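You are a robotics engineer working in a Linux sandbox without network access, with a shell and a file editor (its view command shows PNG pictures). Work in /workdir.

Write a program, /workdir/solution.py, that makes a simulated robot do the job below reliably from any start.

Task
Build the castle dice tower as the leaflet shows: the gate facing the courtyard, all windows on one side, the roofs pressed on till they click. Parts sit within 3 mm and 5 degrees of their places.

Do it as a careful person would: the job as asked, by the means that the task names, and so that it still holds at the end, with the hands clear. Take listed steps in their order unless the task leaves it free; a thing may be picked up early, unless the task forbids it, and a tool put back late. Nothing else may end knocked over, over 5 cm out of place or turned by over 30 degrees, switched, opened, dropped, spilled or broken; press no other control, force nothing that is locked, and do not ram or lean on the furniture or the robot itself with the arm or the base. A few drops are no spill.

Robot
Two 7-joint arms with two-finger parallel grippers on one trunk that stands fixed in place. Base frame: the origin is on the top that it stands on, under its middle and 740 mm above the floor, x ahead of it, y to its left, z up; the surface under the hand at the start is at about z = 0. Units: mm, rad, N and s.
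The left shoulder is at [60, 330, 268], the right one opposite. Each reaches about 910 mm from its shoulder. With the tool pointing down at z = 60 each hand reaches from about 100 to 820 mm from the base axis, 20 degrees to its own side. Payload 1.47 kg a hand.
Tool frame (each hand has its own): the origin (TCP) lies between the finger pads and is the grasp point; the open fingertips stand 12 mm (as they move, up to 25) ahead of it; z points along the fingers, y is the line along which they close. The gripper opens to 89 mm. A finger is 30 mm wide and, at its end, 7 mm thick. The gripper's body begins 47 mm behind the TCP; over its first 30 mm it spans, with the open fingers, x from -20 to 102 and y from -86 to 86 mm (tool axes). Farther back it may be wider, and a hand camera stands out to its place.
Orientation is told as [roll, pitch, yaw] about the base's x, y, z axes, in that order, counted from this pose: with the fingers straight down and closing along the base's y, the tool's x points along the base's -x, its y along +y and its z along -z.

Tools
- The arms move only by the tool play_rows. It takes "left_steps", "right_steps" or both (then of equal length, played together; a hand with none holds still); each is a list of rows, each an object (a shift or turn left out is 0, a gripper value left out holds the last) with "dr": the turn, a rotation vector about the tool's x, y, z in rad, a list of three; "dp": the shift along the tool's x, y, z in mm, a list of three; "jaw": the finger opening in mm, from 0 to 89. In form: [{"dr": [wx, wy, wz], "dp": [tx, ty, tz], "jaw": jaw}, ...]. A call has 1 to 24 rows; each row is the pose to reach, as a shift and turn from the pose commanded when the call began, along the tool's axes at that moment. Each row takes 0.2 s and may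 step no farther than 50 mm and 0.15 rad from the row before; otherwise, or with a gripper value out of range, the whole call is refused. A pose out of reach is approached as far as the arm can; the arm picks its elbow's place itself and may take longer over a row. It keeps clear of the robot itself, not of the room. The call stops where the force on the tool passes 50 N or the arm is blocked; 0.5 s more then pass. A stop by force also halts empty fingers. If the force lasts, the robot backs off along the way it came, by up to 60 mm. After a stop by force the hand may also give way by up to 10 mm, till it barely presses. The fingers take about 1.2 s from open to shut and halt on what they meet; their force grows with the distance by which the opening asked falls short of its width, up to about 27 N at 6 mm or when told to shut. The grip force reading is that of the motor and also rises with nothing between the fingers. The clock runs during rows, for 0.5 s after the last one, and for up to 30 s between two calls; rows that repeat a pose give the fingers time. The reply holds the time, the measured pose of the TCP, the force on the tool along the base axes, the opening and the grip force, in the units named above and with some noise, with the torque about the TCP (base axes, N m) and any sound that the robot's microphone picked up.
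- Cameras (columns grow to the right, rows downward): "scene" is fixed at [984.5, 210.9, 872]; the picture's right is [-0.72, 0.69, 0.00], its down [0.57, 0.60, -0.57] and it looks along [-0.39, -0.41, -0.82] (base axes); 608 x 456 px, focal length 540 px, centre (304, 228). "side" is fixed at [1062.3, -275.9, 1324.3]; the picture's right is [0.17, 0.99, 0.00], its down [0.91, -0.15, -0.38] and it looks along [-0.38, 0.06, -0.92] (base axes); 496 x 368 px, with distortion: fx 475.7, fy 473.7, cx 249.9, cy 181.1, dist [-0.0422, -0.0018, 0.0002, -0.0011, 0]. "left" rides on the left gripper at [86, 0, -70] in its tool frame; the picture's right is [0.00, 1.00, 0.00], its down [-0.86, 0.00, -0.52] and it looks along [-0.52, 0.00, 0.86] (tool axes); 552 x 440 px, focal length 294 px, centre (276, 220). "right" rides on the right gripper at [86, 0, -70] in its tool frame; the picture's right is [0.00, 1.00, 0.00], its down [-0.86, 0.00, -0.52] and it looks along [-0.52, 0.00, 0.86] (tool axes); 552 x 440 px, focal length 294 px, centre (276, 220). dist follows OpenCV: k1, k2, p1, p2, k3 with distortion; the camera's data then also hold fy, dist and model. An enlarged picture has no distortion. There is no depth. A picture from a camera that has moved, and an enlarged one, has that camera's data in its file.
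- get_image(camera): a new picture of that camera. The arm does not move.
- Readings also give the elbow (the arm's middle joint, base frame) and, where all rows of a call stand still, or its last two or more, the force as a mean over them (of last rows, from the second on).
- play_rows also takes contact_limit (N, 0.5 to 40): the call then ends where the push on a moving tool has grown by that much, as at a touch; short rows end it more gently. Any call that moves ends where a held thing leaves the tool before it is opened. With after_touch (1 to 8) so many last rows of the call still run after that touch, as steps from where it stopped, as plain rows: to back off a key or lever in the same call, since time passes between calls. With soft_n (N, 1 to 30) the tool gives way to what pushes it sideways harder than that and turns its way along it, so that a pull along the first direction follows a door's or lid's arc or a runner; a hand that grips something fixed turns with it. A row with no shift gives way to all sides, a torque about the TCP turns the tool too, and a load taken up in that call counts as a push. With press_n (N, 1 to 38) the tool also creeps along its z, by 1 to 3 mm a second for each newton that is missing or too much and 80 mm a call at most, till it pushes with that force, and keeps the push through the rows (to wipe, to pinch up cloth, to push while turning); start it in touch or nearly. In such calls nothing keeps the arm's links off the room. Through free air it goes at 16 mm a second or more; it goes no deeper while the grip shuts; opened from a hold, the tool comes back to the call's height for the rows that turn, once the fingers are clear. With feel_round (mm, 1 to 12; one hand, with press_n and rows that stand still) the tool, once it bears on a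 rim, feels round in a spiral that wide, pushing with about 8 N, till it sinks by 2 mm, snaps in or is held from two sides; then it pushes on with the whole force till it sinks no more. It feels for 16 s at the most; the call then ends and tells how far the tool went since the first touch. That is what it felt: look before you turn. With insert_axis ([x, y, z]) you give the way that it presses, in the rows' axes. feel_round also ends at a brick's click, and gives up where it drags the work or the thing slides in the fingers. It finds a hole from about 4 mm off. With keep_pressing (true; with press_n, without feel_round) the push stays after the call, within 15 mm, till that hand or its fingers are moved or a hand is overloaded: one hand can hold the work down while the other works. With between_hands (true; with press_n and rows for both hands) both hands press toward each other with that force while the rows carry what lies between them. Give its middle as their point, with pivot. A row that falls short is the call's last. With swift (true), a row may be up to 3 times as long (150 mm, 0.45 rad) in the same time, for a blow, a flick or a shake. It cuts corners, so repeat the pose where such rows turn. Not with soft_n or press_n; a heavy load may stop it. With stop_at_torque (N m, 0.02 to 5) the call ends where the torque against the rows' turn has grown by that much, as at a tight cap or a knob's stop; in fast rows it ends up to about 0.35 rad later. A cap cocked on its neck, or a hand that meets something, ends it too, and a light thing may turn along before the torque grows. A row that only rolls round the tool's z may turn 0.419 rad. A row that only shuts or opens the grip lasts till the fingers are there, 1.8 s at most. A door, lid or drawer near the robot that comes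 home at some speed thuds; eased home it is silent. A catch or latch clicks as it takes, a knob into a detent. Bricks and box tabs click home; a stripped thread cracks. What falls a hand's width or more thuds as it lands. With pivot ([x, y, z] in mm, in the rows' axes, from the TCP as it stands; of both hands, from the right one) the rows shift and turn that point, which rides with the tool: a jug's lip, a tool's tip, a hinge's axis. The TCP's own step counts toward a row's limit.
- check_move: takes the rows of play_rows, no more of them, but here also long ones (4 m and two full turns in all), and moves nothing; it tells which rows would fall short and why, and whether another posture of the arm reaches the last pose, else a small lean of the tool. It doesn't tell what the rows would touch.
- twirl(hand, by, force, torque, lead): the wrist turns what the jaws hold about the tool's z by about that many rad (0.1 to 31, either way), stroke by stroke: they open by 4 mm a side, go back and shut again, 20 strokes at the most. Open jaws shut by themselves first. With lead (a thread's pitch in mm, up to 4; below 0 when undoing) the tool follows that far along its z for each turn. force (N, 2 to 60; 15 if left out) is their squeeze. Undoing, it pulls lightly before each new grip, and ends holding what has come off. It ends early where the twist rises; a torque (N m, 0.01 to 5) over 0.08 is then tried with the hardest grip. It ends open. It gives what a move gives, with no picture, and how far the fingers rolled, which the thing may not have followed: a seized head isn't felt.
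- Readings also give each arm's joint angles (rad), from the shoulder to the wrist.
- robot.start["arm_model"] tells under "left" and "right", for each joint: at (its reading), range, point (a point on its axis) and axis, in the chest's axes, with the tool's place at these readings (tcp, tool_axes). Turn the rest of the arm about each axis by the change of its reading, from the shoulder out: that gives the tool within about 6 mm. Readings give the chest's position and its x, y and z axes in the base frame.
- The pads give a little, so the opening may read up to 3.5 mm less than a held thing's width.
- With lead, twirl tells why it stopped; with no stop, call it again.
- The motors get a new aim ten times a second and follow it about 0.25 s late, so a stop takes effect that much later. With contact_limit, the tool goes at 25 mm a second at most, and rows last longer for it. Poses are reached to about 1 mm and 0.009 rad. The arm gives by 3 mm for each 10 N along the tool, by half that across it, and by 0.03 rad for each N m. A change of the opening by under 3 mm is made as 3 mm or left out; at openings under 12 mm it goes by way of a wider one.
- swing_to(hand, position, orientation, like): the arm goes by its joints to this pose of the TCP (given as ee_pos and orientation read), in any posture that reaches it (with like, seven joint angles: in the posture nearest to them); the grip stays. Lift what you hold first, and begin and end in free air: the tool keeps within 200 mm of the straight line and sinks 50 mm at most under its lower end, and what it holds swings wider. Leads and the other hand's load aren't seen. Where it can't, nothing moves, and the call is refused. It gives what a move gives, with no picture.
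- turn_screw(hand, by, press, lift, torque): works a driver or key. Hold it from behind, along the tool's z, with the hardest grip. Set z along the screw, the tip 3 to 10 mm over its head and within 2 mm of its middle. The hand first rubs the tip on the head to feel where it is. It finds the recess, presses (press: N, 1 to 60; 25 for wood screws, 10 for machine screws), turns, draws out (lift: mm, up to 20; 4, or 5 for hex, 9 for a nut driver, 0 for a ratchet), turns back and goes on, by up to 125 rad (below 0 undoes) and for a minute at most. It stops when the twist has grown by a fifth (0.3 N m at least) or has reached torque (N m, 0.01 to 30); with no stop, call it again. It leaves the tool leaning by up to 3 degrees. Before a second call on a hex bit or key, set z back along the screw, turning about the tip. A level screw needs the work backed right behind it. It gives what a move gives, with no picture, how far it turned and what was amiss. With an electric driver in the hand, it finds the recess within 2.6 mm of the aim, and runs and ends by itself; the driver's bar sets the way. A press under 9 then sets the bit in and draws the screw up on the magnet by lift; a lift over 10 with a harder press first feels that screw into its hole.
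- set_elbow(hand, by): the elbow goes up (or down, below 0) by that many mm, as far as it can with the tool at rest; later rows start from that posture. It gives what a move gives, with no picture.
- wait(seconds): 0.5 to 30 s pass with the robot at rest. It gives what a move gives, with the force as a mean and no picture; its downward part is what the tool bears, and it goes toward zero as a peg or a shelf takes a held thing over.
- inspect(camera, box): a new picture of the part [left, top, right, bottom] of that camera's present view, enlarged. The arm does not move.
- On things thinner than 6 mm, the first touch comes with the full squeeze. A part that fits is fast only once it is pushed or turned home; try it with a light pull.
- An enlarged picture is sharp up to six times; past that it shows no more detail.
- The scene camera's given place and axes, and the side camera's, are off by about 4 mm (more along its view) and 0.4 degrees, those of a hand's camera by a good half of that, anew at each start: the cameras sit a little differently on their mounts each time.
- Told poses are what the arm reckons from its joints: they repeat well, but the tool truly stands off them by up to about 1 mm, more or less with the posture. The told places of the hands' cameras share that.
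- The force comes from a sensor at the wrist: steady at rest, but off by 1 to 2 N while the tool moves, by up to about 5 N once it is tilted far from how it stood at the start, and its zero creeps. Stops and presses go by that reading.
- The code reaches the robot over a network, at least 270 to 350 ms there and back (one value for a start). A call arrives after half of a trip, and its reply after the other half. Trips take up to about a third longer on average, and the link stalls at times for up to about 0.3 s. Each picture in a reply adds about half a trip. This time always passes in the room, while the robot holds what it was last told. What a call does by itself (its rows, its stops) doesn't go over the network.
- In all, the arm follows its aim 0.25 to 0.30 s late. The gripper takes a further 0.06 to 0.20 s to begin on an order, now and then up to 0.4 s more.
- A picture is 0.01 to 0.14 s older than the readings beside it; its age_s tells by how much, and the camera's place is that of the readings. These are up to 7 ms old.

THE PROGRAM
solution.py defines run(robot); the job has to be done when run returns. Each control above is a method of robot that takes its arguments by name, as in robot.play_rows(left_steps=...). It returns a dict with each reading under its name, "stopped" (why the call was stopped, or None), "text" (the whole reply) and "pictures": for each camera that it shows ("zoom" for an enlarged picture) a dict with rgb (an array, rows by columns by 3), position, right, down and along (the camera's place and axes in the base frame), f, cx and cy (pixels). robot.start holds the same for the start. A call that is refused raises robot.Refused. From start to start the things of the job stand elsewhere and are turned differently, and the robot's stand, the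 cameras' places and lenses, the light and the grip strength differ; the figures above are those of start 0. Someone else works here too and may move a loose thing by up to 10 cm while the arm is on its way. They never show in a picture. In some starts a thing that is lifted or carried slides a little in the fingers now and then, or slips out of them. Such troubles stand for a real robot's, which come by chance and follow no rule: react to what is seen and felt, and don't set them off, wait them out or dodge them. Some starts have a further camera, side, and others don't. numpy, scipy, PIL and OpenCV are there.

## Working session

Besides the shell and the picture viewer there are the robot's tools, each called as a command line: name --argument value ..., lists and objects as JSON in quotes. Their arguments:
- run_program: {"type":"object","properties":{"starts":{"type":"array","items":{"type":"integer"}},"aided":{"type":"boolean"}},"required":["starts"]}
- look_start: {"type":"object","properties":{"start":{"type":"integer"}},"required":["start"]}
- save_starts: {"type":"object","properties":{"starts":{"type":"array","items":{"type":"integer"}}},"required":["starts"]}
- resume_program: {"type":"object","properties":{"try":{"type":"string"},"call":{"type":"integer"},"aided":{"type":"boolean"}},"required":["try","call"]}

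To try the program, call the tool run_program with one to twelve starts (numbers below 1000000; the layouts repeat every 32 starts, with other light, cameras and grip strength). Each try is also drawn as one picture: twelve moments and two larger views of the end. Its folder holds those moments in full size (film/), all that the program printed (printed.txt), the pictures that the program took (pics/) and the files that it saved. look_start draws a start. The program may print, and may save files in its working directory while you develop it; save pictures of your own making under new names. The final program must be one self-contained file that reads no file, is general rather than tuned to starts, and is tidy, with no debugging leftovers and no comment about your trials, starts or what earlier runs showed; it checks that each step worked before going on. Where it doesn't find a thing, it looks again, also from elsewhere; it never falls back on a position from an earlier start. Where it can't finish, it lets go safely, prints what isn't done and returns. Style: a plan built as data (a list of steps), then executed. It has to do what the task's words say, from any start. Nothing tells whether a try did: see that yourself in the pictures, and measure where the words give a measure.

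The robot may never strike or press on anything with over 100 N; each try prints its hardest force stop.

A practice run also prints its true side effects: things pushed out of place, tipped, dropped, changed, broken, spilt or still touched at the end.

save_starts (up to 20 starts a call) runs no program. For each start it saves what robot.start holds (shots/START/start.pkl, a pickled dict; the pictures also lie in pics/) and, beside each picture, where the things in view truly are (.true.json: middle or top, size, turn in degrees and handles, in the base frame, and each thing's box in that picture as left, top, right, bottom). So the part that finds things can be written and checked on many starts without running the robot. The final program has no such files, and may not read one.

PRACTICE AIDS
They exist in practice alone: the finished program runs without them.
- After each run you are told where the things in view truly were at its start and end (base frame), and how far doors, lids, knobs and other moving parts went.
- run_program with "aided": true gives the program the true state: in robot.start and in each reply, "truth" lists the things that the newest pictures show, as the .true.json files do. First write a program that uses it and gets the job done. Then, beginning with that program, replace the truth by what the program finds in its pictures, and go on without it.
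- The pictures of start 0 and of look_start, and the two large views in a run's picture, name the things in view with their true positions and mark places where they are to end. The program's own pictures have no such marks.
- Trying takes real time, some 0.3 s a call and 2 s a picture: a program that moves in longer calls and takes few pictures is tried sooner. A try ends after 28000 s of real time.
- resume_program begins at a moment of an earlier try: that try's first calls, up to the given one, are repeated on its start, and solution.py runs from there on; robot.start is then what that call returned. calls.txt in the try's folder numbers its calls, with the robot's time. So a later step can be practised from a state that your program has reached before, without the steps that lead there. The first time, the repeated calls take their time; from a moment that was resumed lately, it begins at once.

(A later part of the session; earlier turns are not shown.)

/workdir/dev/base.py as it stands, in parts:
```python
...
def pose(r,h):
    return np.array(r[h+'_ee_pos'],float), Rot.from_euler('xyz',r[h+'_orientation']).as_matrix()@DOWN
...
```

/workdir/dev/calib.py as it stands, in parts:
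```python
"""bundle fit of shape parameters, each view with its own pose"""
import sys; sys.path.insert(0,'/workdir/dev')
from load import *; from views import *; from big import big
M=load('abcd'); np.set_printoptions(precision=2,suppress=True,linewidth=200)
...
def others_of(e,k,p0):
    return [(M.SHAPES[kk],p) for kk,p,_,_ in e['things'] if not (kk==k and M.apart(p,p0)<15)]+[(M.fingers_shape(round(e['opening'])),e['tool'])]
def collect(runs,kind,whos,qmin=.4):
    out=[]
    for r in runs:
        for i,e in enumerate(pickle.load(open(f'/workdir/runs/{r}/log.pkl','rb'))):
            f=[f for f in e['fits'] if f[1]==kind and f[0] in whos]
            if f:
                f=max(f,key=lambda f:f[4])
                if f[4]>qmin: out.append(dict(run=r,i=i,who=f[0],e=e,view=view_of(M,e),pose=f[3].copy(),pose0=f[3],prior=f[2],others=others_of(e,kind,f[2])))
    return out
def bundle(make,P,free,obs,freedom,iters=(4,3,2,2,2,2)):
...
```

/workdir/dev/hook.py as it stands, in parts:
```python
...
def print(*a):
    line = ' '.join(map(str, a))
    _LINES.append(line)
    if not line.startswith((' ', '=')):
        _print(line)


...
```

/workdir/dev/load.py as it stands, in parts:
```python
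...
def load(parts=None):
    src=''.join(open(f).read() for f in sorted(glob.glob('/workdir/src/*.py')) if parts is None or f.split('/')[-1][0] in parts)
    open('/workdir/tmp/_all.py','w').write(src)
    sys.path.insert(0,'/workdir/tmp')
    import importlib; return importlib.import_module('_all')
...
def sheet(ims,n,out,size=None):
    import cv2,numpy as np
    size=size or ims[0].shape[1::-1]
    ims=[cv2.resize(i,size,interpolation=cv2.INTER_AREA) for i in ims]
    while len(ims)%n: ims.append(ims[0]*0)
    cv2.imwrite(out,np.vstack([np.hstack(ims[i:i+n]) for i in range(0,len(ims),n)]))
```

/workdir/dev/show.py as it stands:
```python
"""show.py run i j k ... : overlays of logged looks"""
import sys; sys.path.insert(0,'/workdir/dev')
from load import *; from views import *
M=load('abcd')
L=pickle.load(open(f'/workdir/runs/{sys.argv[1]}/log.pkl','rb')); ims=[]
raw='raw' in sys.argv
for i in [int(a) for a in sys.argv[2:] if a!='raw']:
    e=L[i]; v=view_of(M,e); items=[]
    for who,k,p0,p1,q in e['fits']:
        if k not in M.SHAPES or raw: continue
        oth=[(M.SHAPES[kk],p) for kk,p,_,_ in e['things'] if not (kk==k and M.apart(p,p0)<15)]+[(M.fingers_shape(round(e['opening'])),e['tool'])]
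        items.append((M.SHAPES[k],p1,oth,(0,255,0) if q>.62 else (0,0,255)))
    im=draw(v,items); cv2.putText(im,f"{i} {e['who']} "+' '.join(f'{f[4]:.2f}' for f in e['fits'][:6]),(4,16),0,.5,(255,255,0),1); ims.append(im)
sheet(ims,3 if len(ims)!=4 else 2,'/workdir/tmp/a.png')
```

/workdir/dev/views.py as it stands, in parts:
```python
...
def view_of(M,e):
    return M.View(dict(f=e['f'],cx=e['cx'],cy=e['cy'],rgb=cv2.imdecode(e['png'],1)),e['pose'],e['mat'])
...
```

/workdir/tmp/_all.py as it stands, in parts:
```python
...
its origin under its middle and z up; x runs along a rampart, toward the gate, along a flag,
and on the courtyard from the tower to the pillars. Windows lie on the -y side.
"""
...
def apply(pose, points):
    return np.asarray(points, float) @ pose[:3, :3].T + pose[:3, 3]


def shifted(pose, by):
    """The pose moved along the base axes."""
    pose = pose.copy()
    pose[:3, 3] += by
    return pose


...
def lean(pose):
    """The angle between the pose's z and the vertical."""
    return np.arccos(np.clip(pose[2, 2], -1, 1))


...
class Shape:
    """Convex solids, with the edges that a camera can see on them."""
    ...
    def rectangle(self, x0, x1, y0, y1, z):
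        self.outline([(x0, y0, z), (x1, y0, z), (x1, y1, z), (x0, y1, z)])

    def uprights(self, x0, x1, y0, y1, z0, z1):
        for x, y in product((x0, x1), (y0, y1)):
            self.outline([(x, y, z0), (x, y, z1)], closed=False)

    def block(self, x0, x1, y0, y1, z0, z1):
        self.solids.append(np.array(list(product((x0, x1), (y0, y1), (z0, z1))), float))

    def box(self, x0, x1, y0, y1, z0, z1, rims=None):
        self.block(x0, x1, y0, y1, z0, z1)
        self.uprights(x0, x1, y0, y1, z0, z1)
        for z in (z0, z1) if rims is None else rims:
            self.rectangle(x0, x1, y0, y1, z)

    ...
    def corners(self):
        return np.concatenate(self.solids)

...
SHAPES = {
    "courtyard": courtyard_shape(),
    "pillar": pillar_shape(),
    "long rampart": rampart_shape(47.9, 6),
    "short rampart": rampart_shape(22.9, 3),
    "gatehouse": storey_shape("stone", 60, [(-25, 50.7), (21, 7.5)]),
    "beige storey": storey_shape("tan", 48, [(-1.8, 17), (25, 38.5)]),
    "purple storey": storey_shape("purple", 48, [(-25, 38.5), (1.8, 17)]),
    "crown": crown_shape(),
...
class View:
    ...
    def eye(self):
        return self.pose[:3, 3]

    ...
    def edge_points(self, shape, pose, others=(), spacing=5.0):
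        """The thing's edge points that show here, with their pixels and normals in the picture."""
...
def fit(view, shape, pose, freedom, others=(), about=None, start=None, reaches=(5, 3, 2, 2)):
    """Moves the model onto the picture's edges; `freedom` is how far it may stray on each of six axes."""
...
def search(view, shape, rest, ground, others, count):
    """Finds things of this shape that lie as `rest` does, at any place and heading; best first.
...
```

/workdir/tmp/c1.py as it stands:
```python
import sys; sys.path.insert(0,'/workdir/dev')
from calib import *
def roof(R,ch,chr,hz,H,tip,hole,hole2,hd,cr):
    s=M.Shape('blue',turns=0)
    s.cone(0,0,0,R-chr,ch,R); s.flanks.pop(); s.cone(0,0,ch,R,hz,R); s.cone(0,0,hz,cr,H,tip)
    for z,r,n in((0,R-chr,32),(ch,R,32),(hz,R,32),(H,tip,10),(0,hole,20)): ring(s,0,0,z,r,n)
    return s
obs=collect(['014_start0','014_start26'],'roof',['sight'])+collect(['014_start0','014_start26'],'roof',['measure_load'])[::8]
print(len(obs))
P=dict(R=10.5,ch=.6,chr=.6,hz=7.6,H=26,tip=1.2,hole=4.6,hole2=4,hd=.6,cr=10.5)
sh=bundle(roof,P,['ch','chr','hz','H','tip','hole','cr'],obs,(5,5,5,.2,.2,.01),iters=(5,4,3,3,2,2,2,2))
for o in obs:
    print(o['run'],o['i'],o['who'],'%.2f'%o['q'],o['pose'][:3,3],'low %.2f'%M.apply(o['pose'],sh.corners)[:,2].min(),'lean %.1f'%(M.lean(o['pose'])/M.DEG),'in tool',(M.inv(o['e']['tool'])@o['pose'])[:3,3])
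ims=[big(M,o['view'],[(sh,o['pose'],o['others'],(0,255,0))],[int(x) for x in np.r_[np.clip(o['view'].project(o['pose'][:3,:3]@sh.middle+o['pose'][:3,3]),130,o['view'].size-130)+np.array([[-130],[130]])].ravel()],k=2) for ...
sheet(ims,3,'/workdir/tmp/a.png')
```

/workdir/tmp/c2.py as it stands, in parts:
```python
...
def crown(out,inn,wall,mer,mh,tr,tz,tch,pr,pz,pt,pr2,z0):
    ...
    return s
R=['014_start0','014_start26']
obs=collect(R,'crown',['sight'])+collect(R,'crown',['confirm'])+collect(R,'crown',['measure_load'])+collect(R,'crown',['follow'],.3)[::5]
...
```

View /workdir/tmp/a.png

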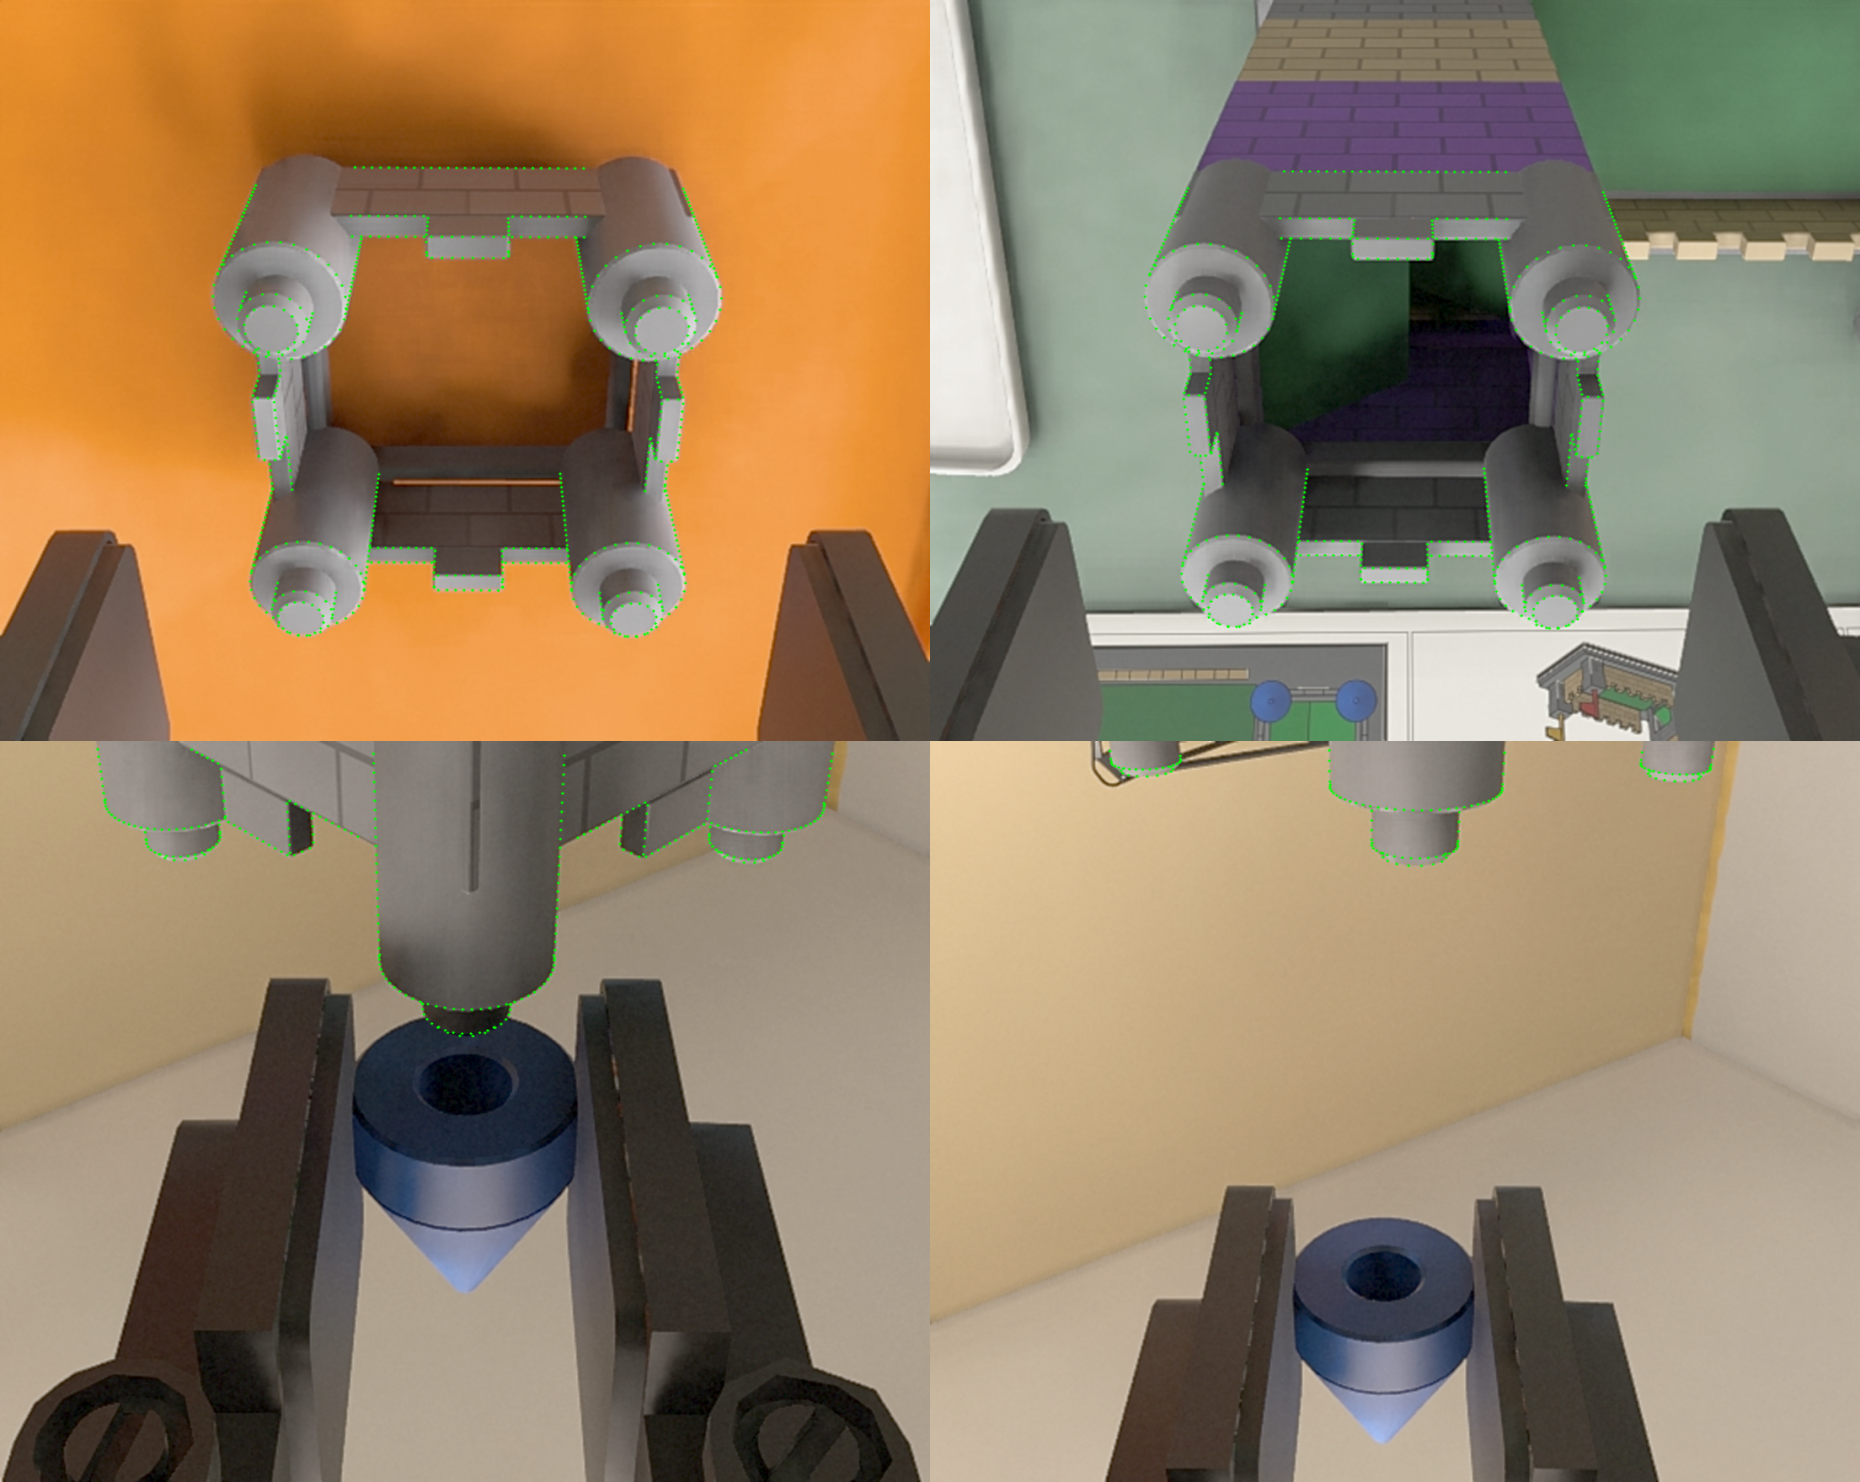

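```bash
cd /workdir && cat > tmp/c3.py <<'E'
import sys; sys.path.insert(0,'/workdir/dev')
from calib import *
for r in ['013_start0','014_start0','013_start26','014_start26']:
  L=pickle.load(open(f'/workdir/runs/{r}/log.pkl','rb'))
  for i,e in enumerate(L[:90]):
    for kind,zs in(('courtyard',0),('gatehouse',8),('beige storey',62),('purple storey',104)):
        fs=[f for f in e['fits'] if f[1]==kind and f[0] in('follow','note','confirm') and f[4]>.9 and (kind=='courtyard' or f[0]!='note')]
        if not fs: continue
        v=view_of(M,e); p=fs[-1][3].copy(); p[2,3]=zs
        oth=others_of(e,kind,p)
        f=M.fit(v,M.SHAPES[kind],p,(5,5,5,.001,.001,.1),oth,reaches=(5,4,3,2,2))
        top=M.apply(p,(0,0,M.SHAPES[kind].corners[:,2].max()))
        px=v.edge_points(M.SHAPES[kind],p,oth)[0]
        print(r,i,e['side'],e['who'][:8],kind,'q%.2f'%f.quality,'n',len(px),'height above %.0f'%(v.eye[2]-top[2]),'f%.0f'%v.f,'dz %.2f'%(f.pose[2,3]-zs),f.pose[:2,3])
E
OMP_NUM_THREADS=1 python tmp/c3.py
```

```text
014_start0 0 right overview courtyard q1.00 n 430 height above 344 f464 dz -0.13 [ 555.4 -203.7]
014_start0 12 left mouth_se courtyard q1.00 n 498 height above 169 f639 dz 0.04 [ 556.44 -203.47]
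014_start0 13 left confirm courtyard q0.99 n 408 height above 166 f990 dz -0.29 [ 556.24 -203.06]
014_start0 15 right mouth_se courtyard q0.98 n 467 height above 176 f676 dz -0.12 [ 556.04 -203.61]
014_start0 16 right confirm courtyard q0.99 n 318 height above 173 f1028 dz -0.23 [ 555.83 -203.48]
014_start0 18 left mouth_se courtyard q0.98 n 391 height above 157 f580 dz -0.21 [ 556.3  -203.26]
014_start0 19 left mouth_se courtyard q0.94 n 333 height above 120 f652 dz -0.18 [ 555.96 -203.37]
014_start0 20 left confirm courtyard q0.92 n 446 height above 155 f766 dz 0.03 [ 556.01 -203.19]
014_start0 22 left mouth_se courtyard q0.98 n 327 height above 157 f496 dz 0.22 [ 555.88 -203.13]
014_start0 23 left confirm courtyard q0.96 n 581 height above 156 f524 dz 0.19 [ 555.82 -203.49]
014_start0 30 right mouth_se courtyard q0.99 n 144 height above 185 f548 dz -0.46 [ 555.23 -203.54]
014_start0 31 right confirm courtyard q0.92 n 118 height above 182 f688 dz -0.49 [ 555.09 -203.26]
014_start0 31 right confirm gatehouse q0.98 n 449 height above 128 f688 dz -1.00 [ 544.43 -266.21]
014_start0 34 right confirm beige storey q0.99 n 453 height above 128 f703 dz -1.05 [ 545.15 -266.98]
014_start0 36 right mouth_se beige storey q0.99 n 147 height above 171 f556 dz -1.05 [ 545.27 -266.77]
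014_start0 37 right confirm purple storey q1.00 n 457 height above 127 f703 dz -1.23 [ 545.36 -266.59]
014_start0 41 right mouth_se purple storey q1.00 n 158 height above 151 f519 dz -1.01 [ 545.38 -266.53]
014_start0 73 right overview courtyard q0.83 n 221 height above 343 f462 dz -0.20 [ 555.77 -203.53]
014_start0 76 right overview courtyard q0.81 n 227 height above 343 f464 dz -0.13 [ 555.49 -203.88]
014_start0 83 right overview courtyard q0.82 n 179 height above 343 f464 dz 0.04 [ 555.11 -203.66]
014_start0 85 right overview courtyard q0.79 n 221 height above 343 f462 dz -0.48 [ 555.5  -203.94]
014_start0 87 right overview courtyard q0.84 n 214 height above 343 f465 dz -0.22 [ 555.34 -203.82]
014_start26 0 right overview courtyard q1.00 n 452 height above 339 f460 dz -0.53 [ 535.2  -202.64]
014_start26 13 right mouth_se courtyard q0.99 n 504 height above 172 f647 dz -0.30 [ 535.   -202.62]
014_start26 14 right confirm courtyard q0.99 n 412 height above 169 f1008 dz -0.50 [ 534.99 -202.7 ]
014_start26 16 right mouth_se courtyard q1.00 n 462 height above 172 f650 dz -0.31 [ 535.16 -202.86]
014_start26 17 right confirm courtyard q0.97 n 392 height above 171 f1011 dz -0.42 [ 535.71 -202.89]
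014_start26 26 right overview courtyard q0.95 n 411 height above 339 f460 dz -0.57 [ 550.92 -201.67]
014_start26 55 right mouth_se courtyard q0.99 n 426 height above 160 f599 dz -0.64 [ 550.66 -202.15]
014_start26 56 right mouth_se courtyard q0.97 n 329 height above 112 f642 dz -0.58 [ 549.02 -202.22]
014_start26 57 right mouth_se courtyard q0.97 n 328 height above 115 f638 dz -0.51 [ 545.56 -202.93]
014_start26 58 right mouth_se courtyard q0.99 n 343 height above 114 f637 dz -0.56 [ 545.35 -202.99]
014_start26 59 right mouth_se courtyard q0.97 n 340 height above 113 f641 dz -0.62 [ 545.4  -203.04]
014_start26 60 right mouth_se courtyard q0.98 n 337 height above 114 f638 dz -0.44 [ 545.28 -202.86]
014_start26 61 right mouth_se courtyard q0.98 n 340 height above 113 f642 dz -0.79 [ 545.39 -203.07]
014_start26 62 right mouth_se courtyard q0.99 n 341 height above 113 f639 dz -0.68 [ 545.35 -203.12]
014_start26 65 right mouth_se courtyard q0.99 n 441 height above 159 f599 dz -0.58 [ 545.52 -202.93]
014_start26 66 right confirm courtyard q0.94 n 461 height above 155 f780 dz -0.70 [ 545.46 -203.  ]
014_start26 68 right mouth_se courtyard q1.00 n 368 height above 169 f500 dz -0.61 [ 545.66 -202.86]
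014_start26 69 right confirm courtyard q0.99 n 487 height above 168 f539 dz -0.57 [ 545.53 -202.85]
014_start26 71 left mouth_se courtyard q0.98 n 233 height above 172 f506 dz -0.12 [ 545.29 -202.91]
014_start26 72 left confirm courtyard q0.96 n 379 height above 169 f541 dz -0.29 [ 545.34 -202.99]
014_start26 74 right mouth_se courtyard q1.00 n 134 height above 181 f527 dz -0.27 [ 545.54 -202.93]
014_start26 75 right confirm courtyard q1.00 n 101 height above 179 f679 dz -0.10 [ 545.57 -202.97]
014_start26 75 right confirm gatehouse q0.93 n 449 height above 125 f679 dz -0.84 [ 542.67 -139.14]
014_start26 77 right mouth_se gatehouse q1.00 n 145 height above 167 f535 dz -0.96 [ 542.08 -139.03]
014_start26 78 right confirm beige storey q0.98 n 453 height above 123 f688 dz -1.17 [ 542.1  -138.65]
014_start26 80 right mouth_se beige storey q0.99 n 153 height above 169 f539 dz -1.11 [ 542.93 -138.85]
014_start26 81 right confirm beige storey q0.94 n 131 height above 167 f696 dz -0.39 [ 542.97 -139.21]
014_start26 81 right confirm purple storey q1.00 n 457 height above 125 f696 dz -1.06 [ 543.06 -139.52]
014_start26 85 right mouth_se purple storey q0.99 n 161 height above 148 f506 dz -1.07 [ 542.35 -139.55]
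014_start26 89 right overview courtyard q0.97 n 204 height above 339 f460 dz -0.72 [ 545.96 -202.7 ]
```

```bash
cd /workdir && cat > tmp/c4.py <<'E'
import sys,re; sys.path.insert(0,'/workdir/dev')
from calib import *
from itertools import product
exec(open('tmp/c2.py').read().split("R=['014")[0].split('from itertools import product')[1])
exec(open('tmp/c1.py').read().split("obs=collect")[0].split('from calib import *')[1])
k=float(sys.argv[1])
C=crown(27.87,25.1,22,27.93,4.92,7.8,33.6,.5,4,39.05,40,3,6)
Rf=roof(*(k*np.array([10.5,.53,.5,8.09,26.14,1.22,4.7,4,.6,10.47])))
for r in ['014_start0','014_start26']:
    L=pickle.load(open(f'/workdir/runs/{r}/log.pkl','rb')); last=None; n=0
    for l in open(f'/workdir/runs/{r}/dev.txt'):
        m=re.match(r'\s+#\d+ look (\d+)',l)
        if m: last=int(m[1])
        if 'drop_in<build_in' in l and 'contact' in l:
            n+=1
            if n%3: continue
            p=np.array(re.search(r'p\[(.*?)\]',l)[1].split(),float); e=L[last]; v=view_of(M,e)
            pr=[f for f in e['fits'] if f[1]=='roof'][-1][3]; pc=[f for f in e['fits'] if f[1]=='crown'][-1][3]
            fr=M.fit(v,Rf,pr,(5,5,5,.2,.2,.01),others_of(e,'roof',pr),reaches=(6,5,4,3,2,2))
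            fc=M.fit(v,C,pc,(5,5,5,.001,.001,.1),others_of(e,'crown',pc),reaches=(6,5,4,3,2,2))
            d=p-e['tool'][:3,3]; base=fr.pose[:3,3]+d
            pegs=M.apply(fc.pose,[(x,y,40) for x,y in product((-22,22),repeat=2)]); peg=pegs[M.norm(pegs-base,axis=1).argmin()]
            print(r,last,'q %.2f %.2f'%(fr.quality,fc.quality),'crown z %.2f'%fc.pose[2,3],'base-peg (tool axes)',(base-peg)@e['tool'][:3,:3],'lean %.1f'%(M.lean(fr.pose)/M.DEG))
E
OMP_NUM_THREADS=1 python tmp/c4.py 0.991
```

```text
014_start0 48 q 0.77 0.90 crown z 146.60 base-peg (tool axes) [ 0.56  0.18 -3.31] lean 0.1
014_start0 51 q 0.80 0.89 crown z 146.68 base-peg (tool axes) [ 0.3  -1.1  -2.95] lean 0.2
014_start0 57 q 0.78 0.92 crown z 146.36 base-peg (tool axes) [-0.19  0.63 -3.37] lean 1.1
014_start0 60 q 0.75 0.90 crown z 146.54 base-peg (tool axes) [ 0.24  0.18 -3.88] lean 1.1
014_start0 63 q 0.76 0.93 crown z 146.59 base-peg (tool axes) [ 0.21  0.58 -5.57] lean 0.4
014_start0 69 q 0.75 0.90 crown z 146.61 base-peg (tool axes) [ 0.31 -0.16 -2.92] lean 0.6
014_start0 74 q 0.79 0.88 crown z 146.62 base-peg (tool axes) [ 0.08  0.7  -6.3 ] lean 0.8
014_start0 79 q 0.73 0.90 crown z 146.76 base-peg (tool axes) [ 0.15  1.71 -2.79] lean 0.4
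014_start0 93 q 0.77 0.90 crown z 146.53 base-peg (tool axes) [-0.16  0.74 -3.07] lean 0.1
014_start0 96 q 0.79 0.89 crown z 146.62 base-peg (tool axes) [ 0.22  1.23 -3.58] lean 0.8
014_start0 102 q 0.70 0.87 crown z 146.44 base-peg (tool axes) [ 0.15  0.17 -2.85] lean 0.4
014_start0 105 q 0.73 0.89 crown z 146.39 base-peg (tool axes) [ 0.35  0.24 -3.31] lean 0.7
014_start0 108 q 0.74 0.90 crown z 146.68 base-peg (tool axes) [ 0.16  0.16 -2.4 ] lean 0.4
014_start0 114 q 0.74 0.93 crown z 146.68 base-peg (tool axes) [-0.18  0.87 -4.71] lean 0.6
014_start0 117 q 0.76 0.92 crown z 146.56 base-peg (tool axes) [ 0.01  0.85 -3.72] lean 0.9
014_start0 120 q 0.77 0.93 crown z 146.46 base-peg (tool axes) [ 0.47 -1.5  -4.62] lean 1.1
014_start0 126 q 0.73 0.89 crown z 146.69 base-peg (tool axes) [ 0.54 -0.11 -3.4 ] lean 0.5
014_start0 129 q 0.75 0.88 crown z 146.56 base-peg (tool axes) [-0.03 -0.41 -3.74] lean 0.2
014_start26 99 q 0.84 0.89 crown z 146.55 base-peg (tool axes) [ 0.44  0.51 -3.6 ] lean 0.5
014_start26 102 q 0.85 0.92 crown z 146.34 base-peg (tool axes) [ 0.17 -0.27 -3.54] lean 0.6
014_start26 108 q 0.76 0.91 crown z 146.52 base-peg (tool axes) [ 0.74  0.5  -4.81] lean 1.3
014_start26 115 q 0.74 0.89 crown z 146.48 base-peg (tool axes) [ 0.22  0.25 -4.13] lean 0.5
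014_start26 118 q 0.76 0.90 crown z 146.52 base-peg (tool axes) [ 0.19  0.5  -5.62] lean 0.5
014_start26 142 q 0.82 0.87 crown z 146.52 base-peg (tool axes) [ 0.09  1.29 -4.68] lean 0.9
014_start26 153 q 0.84 0.89 crown z 146.27 base-peg (tool axes) [ 0.13  0.74 -3.18] lean 0.7
```

```bash
cd /workdir && python dev/show.py 014_start0 11 12 17 18 21 22 && cp tmp/a.png tmp/b.png && python dev/show.py 014_start26 18 19 20 21 27 28 53 54 55
```

```text
(no output)
```

View /workdir/tmp/b.png

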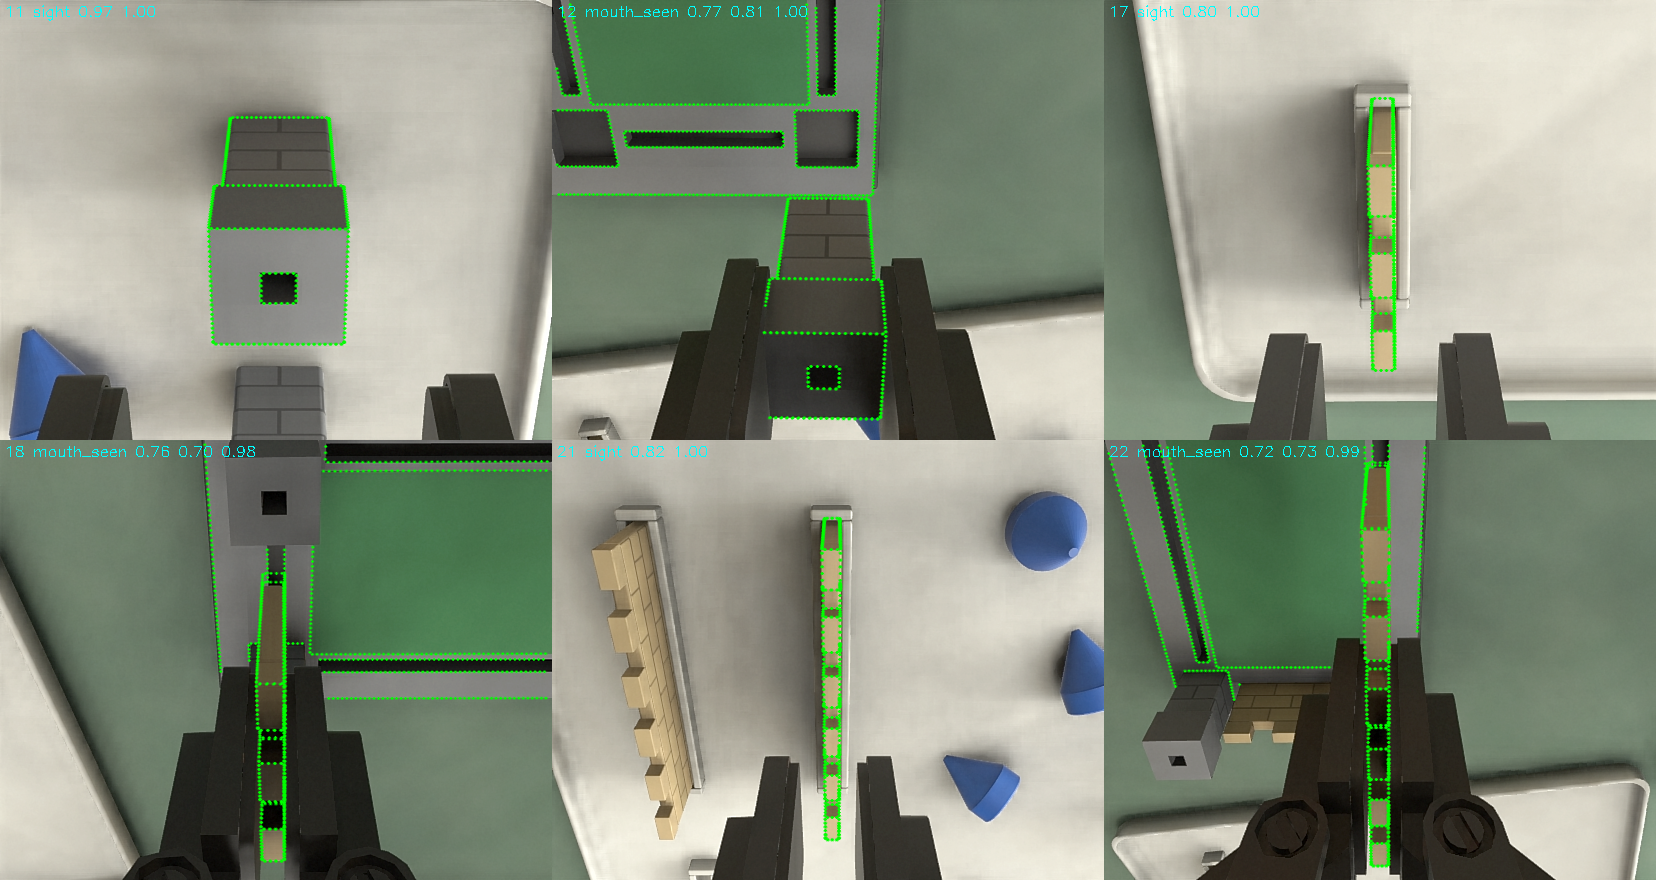

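View /workdir/tmp/a.png

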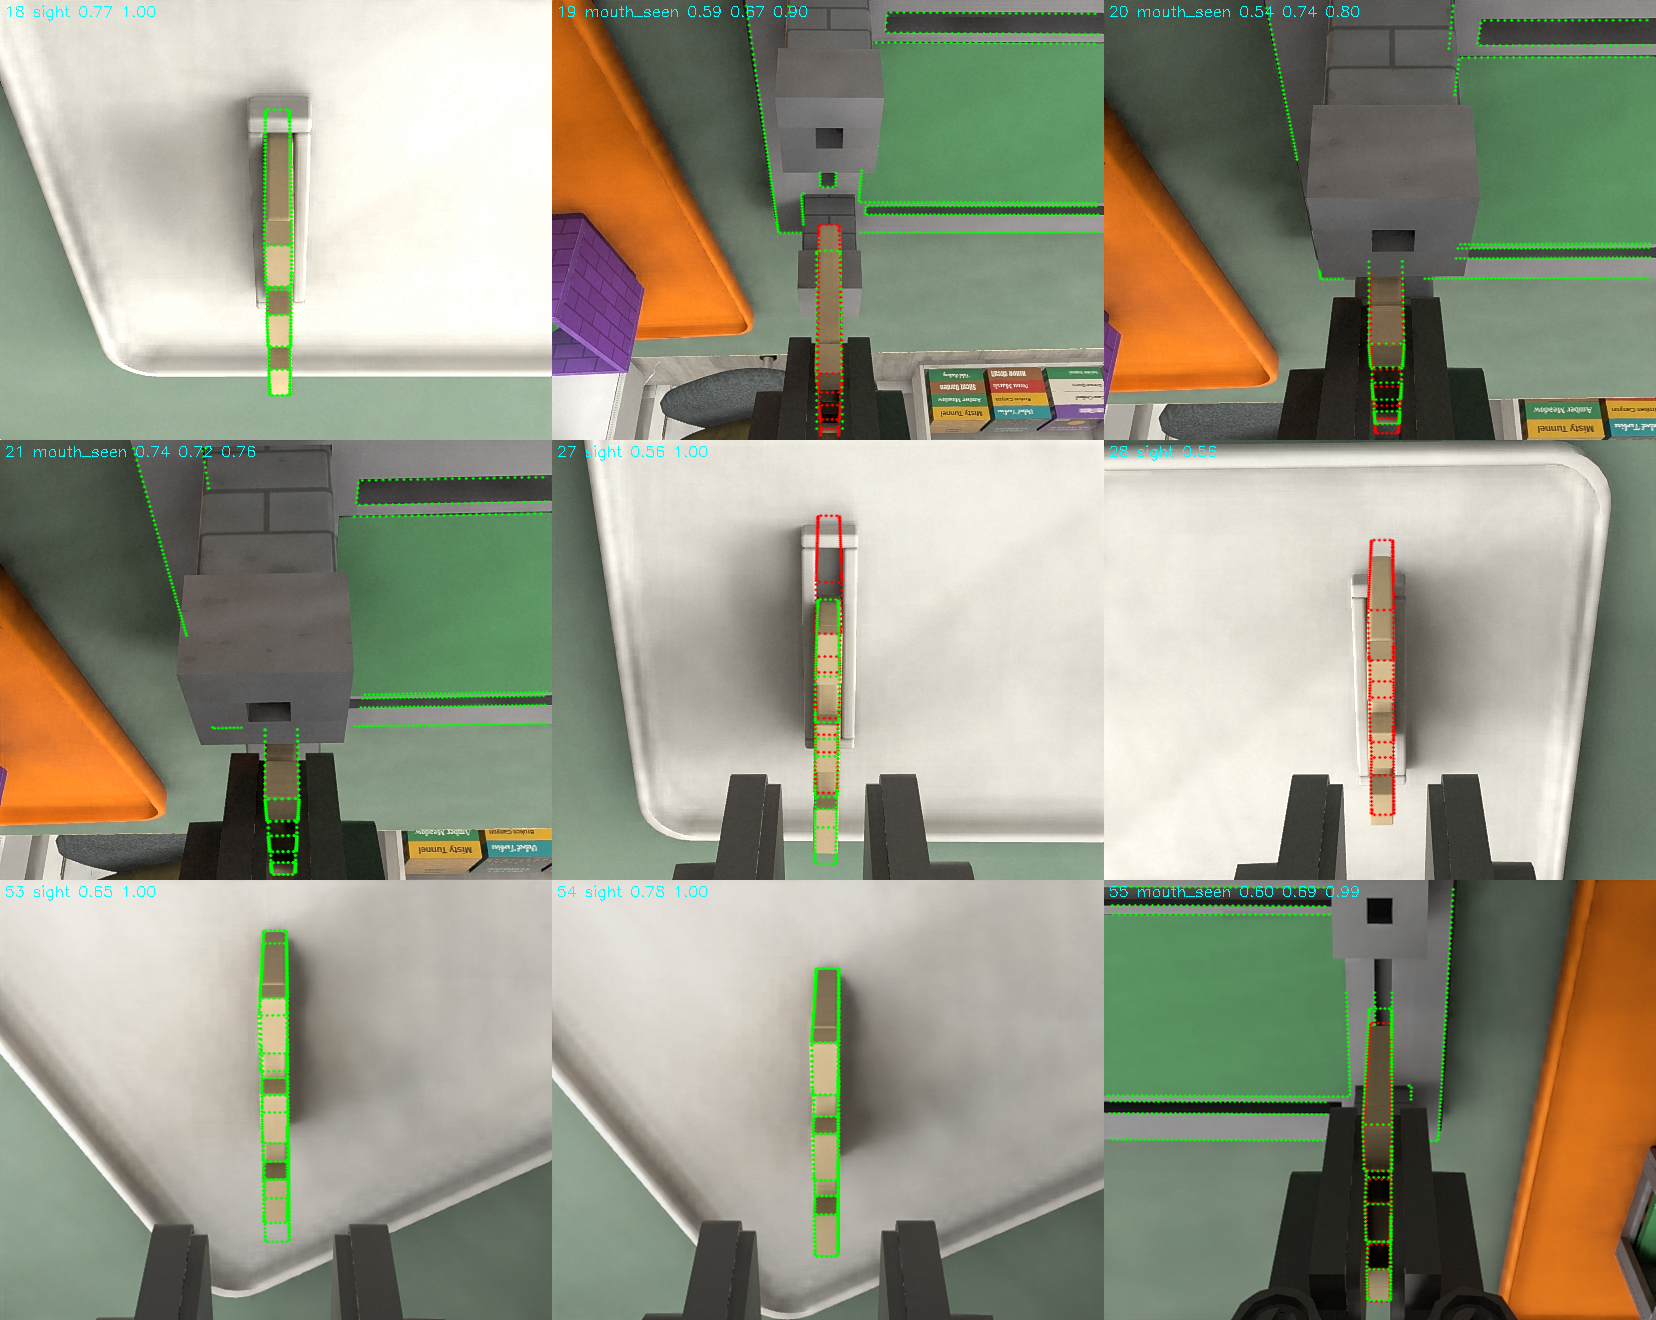

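```bash
cd /workdir && cat > tmp/c5.py <<'E'
import sys,re; sys.path.insert(0,'/workdir/dev')
from calib import *
from itertools import product
R=['014_start0','014_start26']
BIAS={('014_start0','right'):-.25,('014_start0','left'):-.05,('014_start26','right'):-.5,('014_start26','left'):-.2}
def pin(obs,z):
    for o in obs:
        v=o['view']; p=o['pose']; top=M.apply(p,(0,0,30)); ray=top-v.eye
        p=M.shifted(p,ray/ray[2]*(z+BIAS[o['run'],o['e']['side']]-p[2,3])); o['pose']=p; o['pose0']=p.copy()
    return obs
def rep(sh,obs):
    for o in obs: print(o['run'],o['i'],o['who'],'%.2f'%o['q'],o['pose'][:3,3],'lean %.1f'%(M.lean(o['pose'])/M.DEG))
def pillar(a,b,zc,H,h,z0):
    s=M.Shape('stone'); s.box(-a,a,-a,a,z0,zc,rims=[z0]); s.box(-b,b,-b,b,zc,H); s.rectangle(-h,h,-h,h,H); return s
obs=pin(collect(R,'pillar',['sight']),4); o2=pin(collect(R,'pillar',['confirm']),8)
for o in o2: o['others']=o['others']
sh=bundle(pillar,dict(a=8.85,b=10,zc=30,H=44,h=2.62,z0=0),['a','b','zc','H','h','z0'],obs+o2,(5,5,.02,.003,.003,.1)); rep(sh,obs+o2)
def storey(height):
    def f(a,i,H,z1,b):
        s=M.Shape('stone'); H=H+height; s.block(-a,a,-a,a,z1,H); s.block(-b,b,-b,b,0,z1); s.uprights(-a,a,-a,a,z1,H)
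        for half,z in((a,z1),(a,H),(i,H),(b,0)): s.rectangle(-half,half,-half,half,z)
        return s
    return f
for k,h,z in(('gatehouse',60,8),('beige storey',48,62),('purple storey',48,104)):
    obs=pin(collect(R,k,['sight']),4)+pin(collect(R,k,['confirm']),z)
    sh=bundle(storey(h),dict(a=28,i=25.1,H=0,z1=6,b=24.5),['a','i','z1','b'],obs,(5,5,.02,.002,.002,.1),iters=(4,3,2,2)); rep(sh,obs)
def rampart(n):
    def f(half,t,zv,H,w,z0):
        s=M.Shape('tan'); s.box(-half,half,-t,t,z0,zv,rims=[z0]); pitch=(2*half-w)/(n-1)
        for k in range(n):
            x=k*pitch-half; s.box(x,x+w,-t,t,zv,H,rims=[H])
            if k: s.rectangle(x-pitch+w,x,-t,t,zv)
        return s
    return f
for k,half,n in(('long rampart',47.9,6),('short rampart',22.9,3)):
    obs=[o for o in pin(collect(R,k,['sight'],.76),4)+pin(collect(R,k,['confirm']),8)]
    sh=bundle(rampart(n),dict(half=half,t=2.23,zv=28,H=34,w=10,z0=0),['half','t','zv','w'],obs,(5,5,.02,.01,.002,.1),iters=(4,3,2,2,2)); rep(sh,obs)
    if n==6: ims=[big(M,o['view'],[(sh,o['pose'],o['others'],(0,255,0))],[176,0,376,440],k=2) for o in obs[:2]]
    else: ims+=[big(M,o['view'],[(sh,o['pose'],o['others'],(0,255,0))],[176,0,376,440],k=2) for o in obs[1:3]]
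sheet(ims,4,'/workdir/tmp/a.png')
E
OMP_NUM_THREADS=1 python tmp/c5.py | sed 's/np.float64//g'
```

```text
{'a': (8.81), 'b': (9.98), 'zc': (30.06), 'H': (44.15), 'h': (2.67), 'z0': (0.38)} 0.866
{'a': (8.79), 'b': (9.97), 'zc': (30.19), 'H': (44.26), 'h': (2.67), 'z0': (0.56)} 0.881
{'a': (8.78), 'b': (9.97), 'zc': (30.3), 'H': (44.37), 'h': (2.67), 'z0': (0.7)} 0.883
{'a': (8.78), 'b': (9.96), 'zc': (30.4), 'H': (44.46), 'h': (2.67), 'z0': (0.82)} 0.883
{'a': (8.77), 'b': (9.95), 'zc': (30.5), 'H': (44.55), 'h': (2.67), 'z0': (0.94)} 0.882
{'a': (8.76), 'b': (9.95), 'zc': (30.59), 'H': (44.63), 'h': (2.67), 'z0': (1.05)} 0.882
014_start0 11 sight 0.97 [465.07  -0.59   3.95] lean 0.2
014_start0 14 sight 0.93 [464.9   54.36   3.74] lean 0.5
014_start26 12 sight 0.91 [457.72  64.27   3.49] lean 0.3
014_start26 15 sight 0.94 [458.25   9.08   3.5 ] lean 0.3
014_start0 13 confirm 0.79 [ 533.52 -118.28    7.95] lean 0.2
014_start0 16 confirm 0.80 [ 604.9  -129.04    7.75] lean 0.3
014_start26 14 confirm 0.87 [ 567.77 -284.3     7.5 ] lean 0.1
014_start26 17 confirm 0.85 [ 496.94 -282.06    7.5 ] lean 0.1
{'a': (27.84), 'i': (25.01), 'z1': (6.0), 'b': (24.5)} 0.771
{'a': (27.83), 'i': (25.0), 'z1': (5.96), 'b': (24.5)} 0.975
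{'a': (27.83), 'i': (25.0), 'z1': (5.95), 'b': (24.5)} 0.975
{'a': (27.83), 'i': (25.0), 'z1': (5.95), 'b': (24.5)} 0.975
014_start0 29 sight 1.00 [ 490.45 -429.52    3.73] lean 0.2
014_start26 73 sight 1.00 [ 485.24 -412.72    3.5 ] lean 0.1
014_start0 31 confirm 0.98 [ 544.94 -266.3     7.75] lean 0.2
014_start26 75 confirm 0.92 [ 542.37 -139.13    7.52] lean 0.1
{'a': (27.82), 'i': (24.97), 'z1': (6.28), 'b': (24.5)} 0.705
{'a': (27.81), 'i': (24.97), 'z1': (6.27), 'b': (24.5)} 0.965
{'a': (27.81), 'i': (24.97), 'z1': (6.26), 'b': (24.5)} 0.968
{'a': (27.81), 'i': (24.97), 'z1': (6.26), 'b': (24.5)} 0.975
014_start0 32 sight 0.99 [ 614.04 -546.54    3.74] lean 0.2
014_start26 76 sight 0.92 [ 612.38 -524.38    3.5 ] lean 0.2
014_start0 34 confirm 0.99 [ 545.7  -267.07   61.75] lean 0.1
014_start26 78 confirm 0.99 [ 542.58 -138.62   61.51] lean 0.1
{'a': (27.84), 'i': (24.98), 'z1': (6.1), 'b': (24.5)} 0.746
{'a': (27.83), 'i': (24.97), 'z1': (6.1), 'b': (24.5)} 0.993
{'a': (27.83), 'i': (24.97), 'z1': (6.11), 'b': (24.5)} 0.993
{'a': (27.82), 'i': (24.97), 'z1': (6.11), 'b': (24.5)} 0.991
014_start0 35 sight 1.00 [ 610.46 -426.55    3.74] lean 0.1
014_start26 79 sight 0.97 [ 604.49 -404.63    3.52] lean 0.2
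014_start0 37 confirm 0.99 [ 546.   -266.7   103.73] lean 0.1
014_start26 81 confirm 1.00 [ 542.77 -139.54  103.51] lean 0.2
{'half': (47.73), 't': (2.37), 'zv': (28.26), 'w': (9.81)} 0.784
{'half': (47.73), 't': (2.41), 'zv': (28.27), 'w': (9.8)} 0.915
{'half': (47.73), 't': (2.42), 'zv': (28.28), 'w': (9.8)} 0.946
{'half': (47.73), 't': (2.43), 'zv': (28.29), 'w': (9.8)} 0.948
{'half': (47.73), 't': (2.43), 'zv': (28.29), 'w': (9.8)} 0.947
014_start0 21 sight 0.93 [594.82  49.76   3.95] lean 0.1
014_start0 24 sight 0.94 [649.5   49.38   3.95] lean 0.2
014_start0 26 sight 0.96 [648.83  49.28   3.95] lean 0.8
014_start26 67 sight 0.92 [587.55  60.31   3.5 ] lean 0.6
014_start26 70 sight 0.95 [641.67  59.84   3.8 ] lean 0.6
014_start0 23 confirm 0.96 [ 522.92 -179.65    7.95] lean 0.6
014_start0 28 confirm 0.95 [ 594.26 -190.79    7.95] lean 0.1
014_start26 69 confirm 0.93 [ 582.35 -219.75    7.5 ] lean 0.1
014_start26 72 confirm 0.99 [ 510.57 -224.58    7.8 ] lean 0.1
{'half': (22.85), 't': (2.35), 'zv': (28.2), 'w': (9.9)} 0.631
{'half': (22.85), 't': (2.4), 'zv': (28.24), 'w': (9.9)} 0.701
{'half': (22.86), 't': (2.42), 'zv': (28.24), 'w': (9.9)} 0.789
{'half': (22.85), 't': (2.45), 'zv': (28.24), 'w': (9.89)} 0.82
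{'half': (22.86), 't': (2.46), 'zv': (28.24), 'w': (9.9)} 0.85
014_start0 17 sight 0.81 [649.89 169.31   3.95] lean 0.4
014_start26 18 sight 0.74 [641.92 180.72   3.8 ] lean 0.3
014_start26 54 sight 0.77 [453.83  27.56   3.5 ] lean 0.4
014_start0 20 confirm 0.98 [ 568.6  -123.56    7.95] lean 0.2
014_start26 66 confirm 0.95 [ 549.64 -284.26    7.5 ] lean 0.5
```

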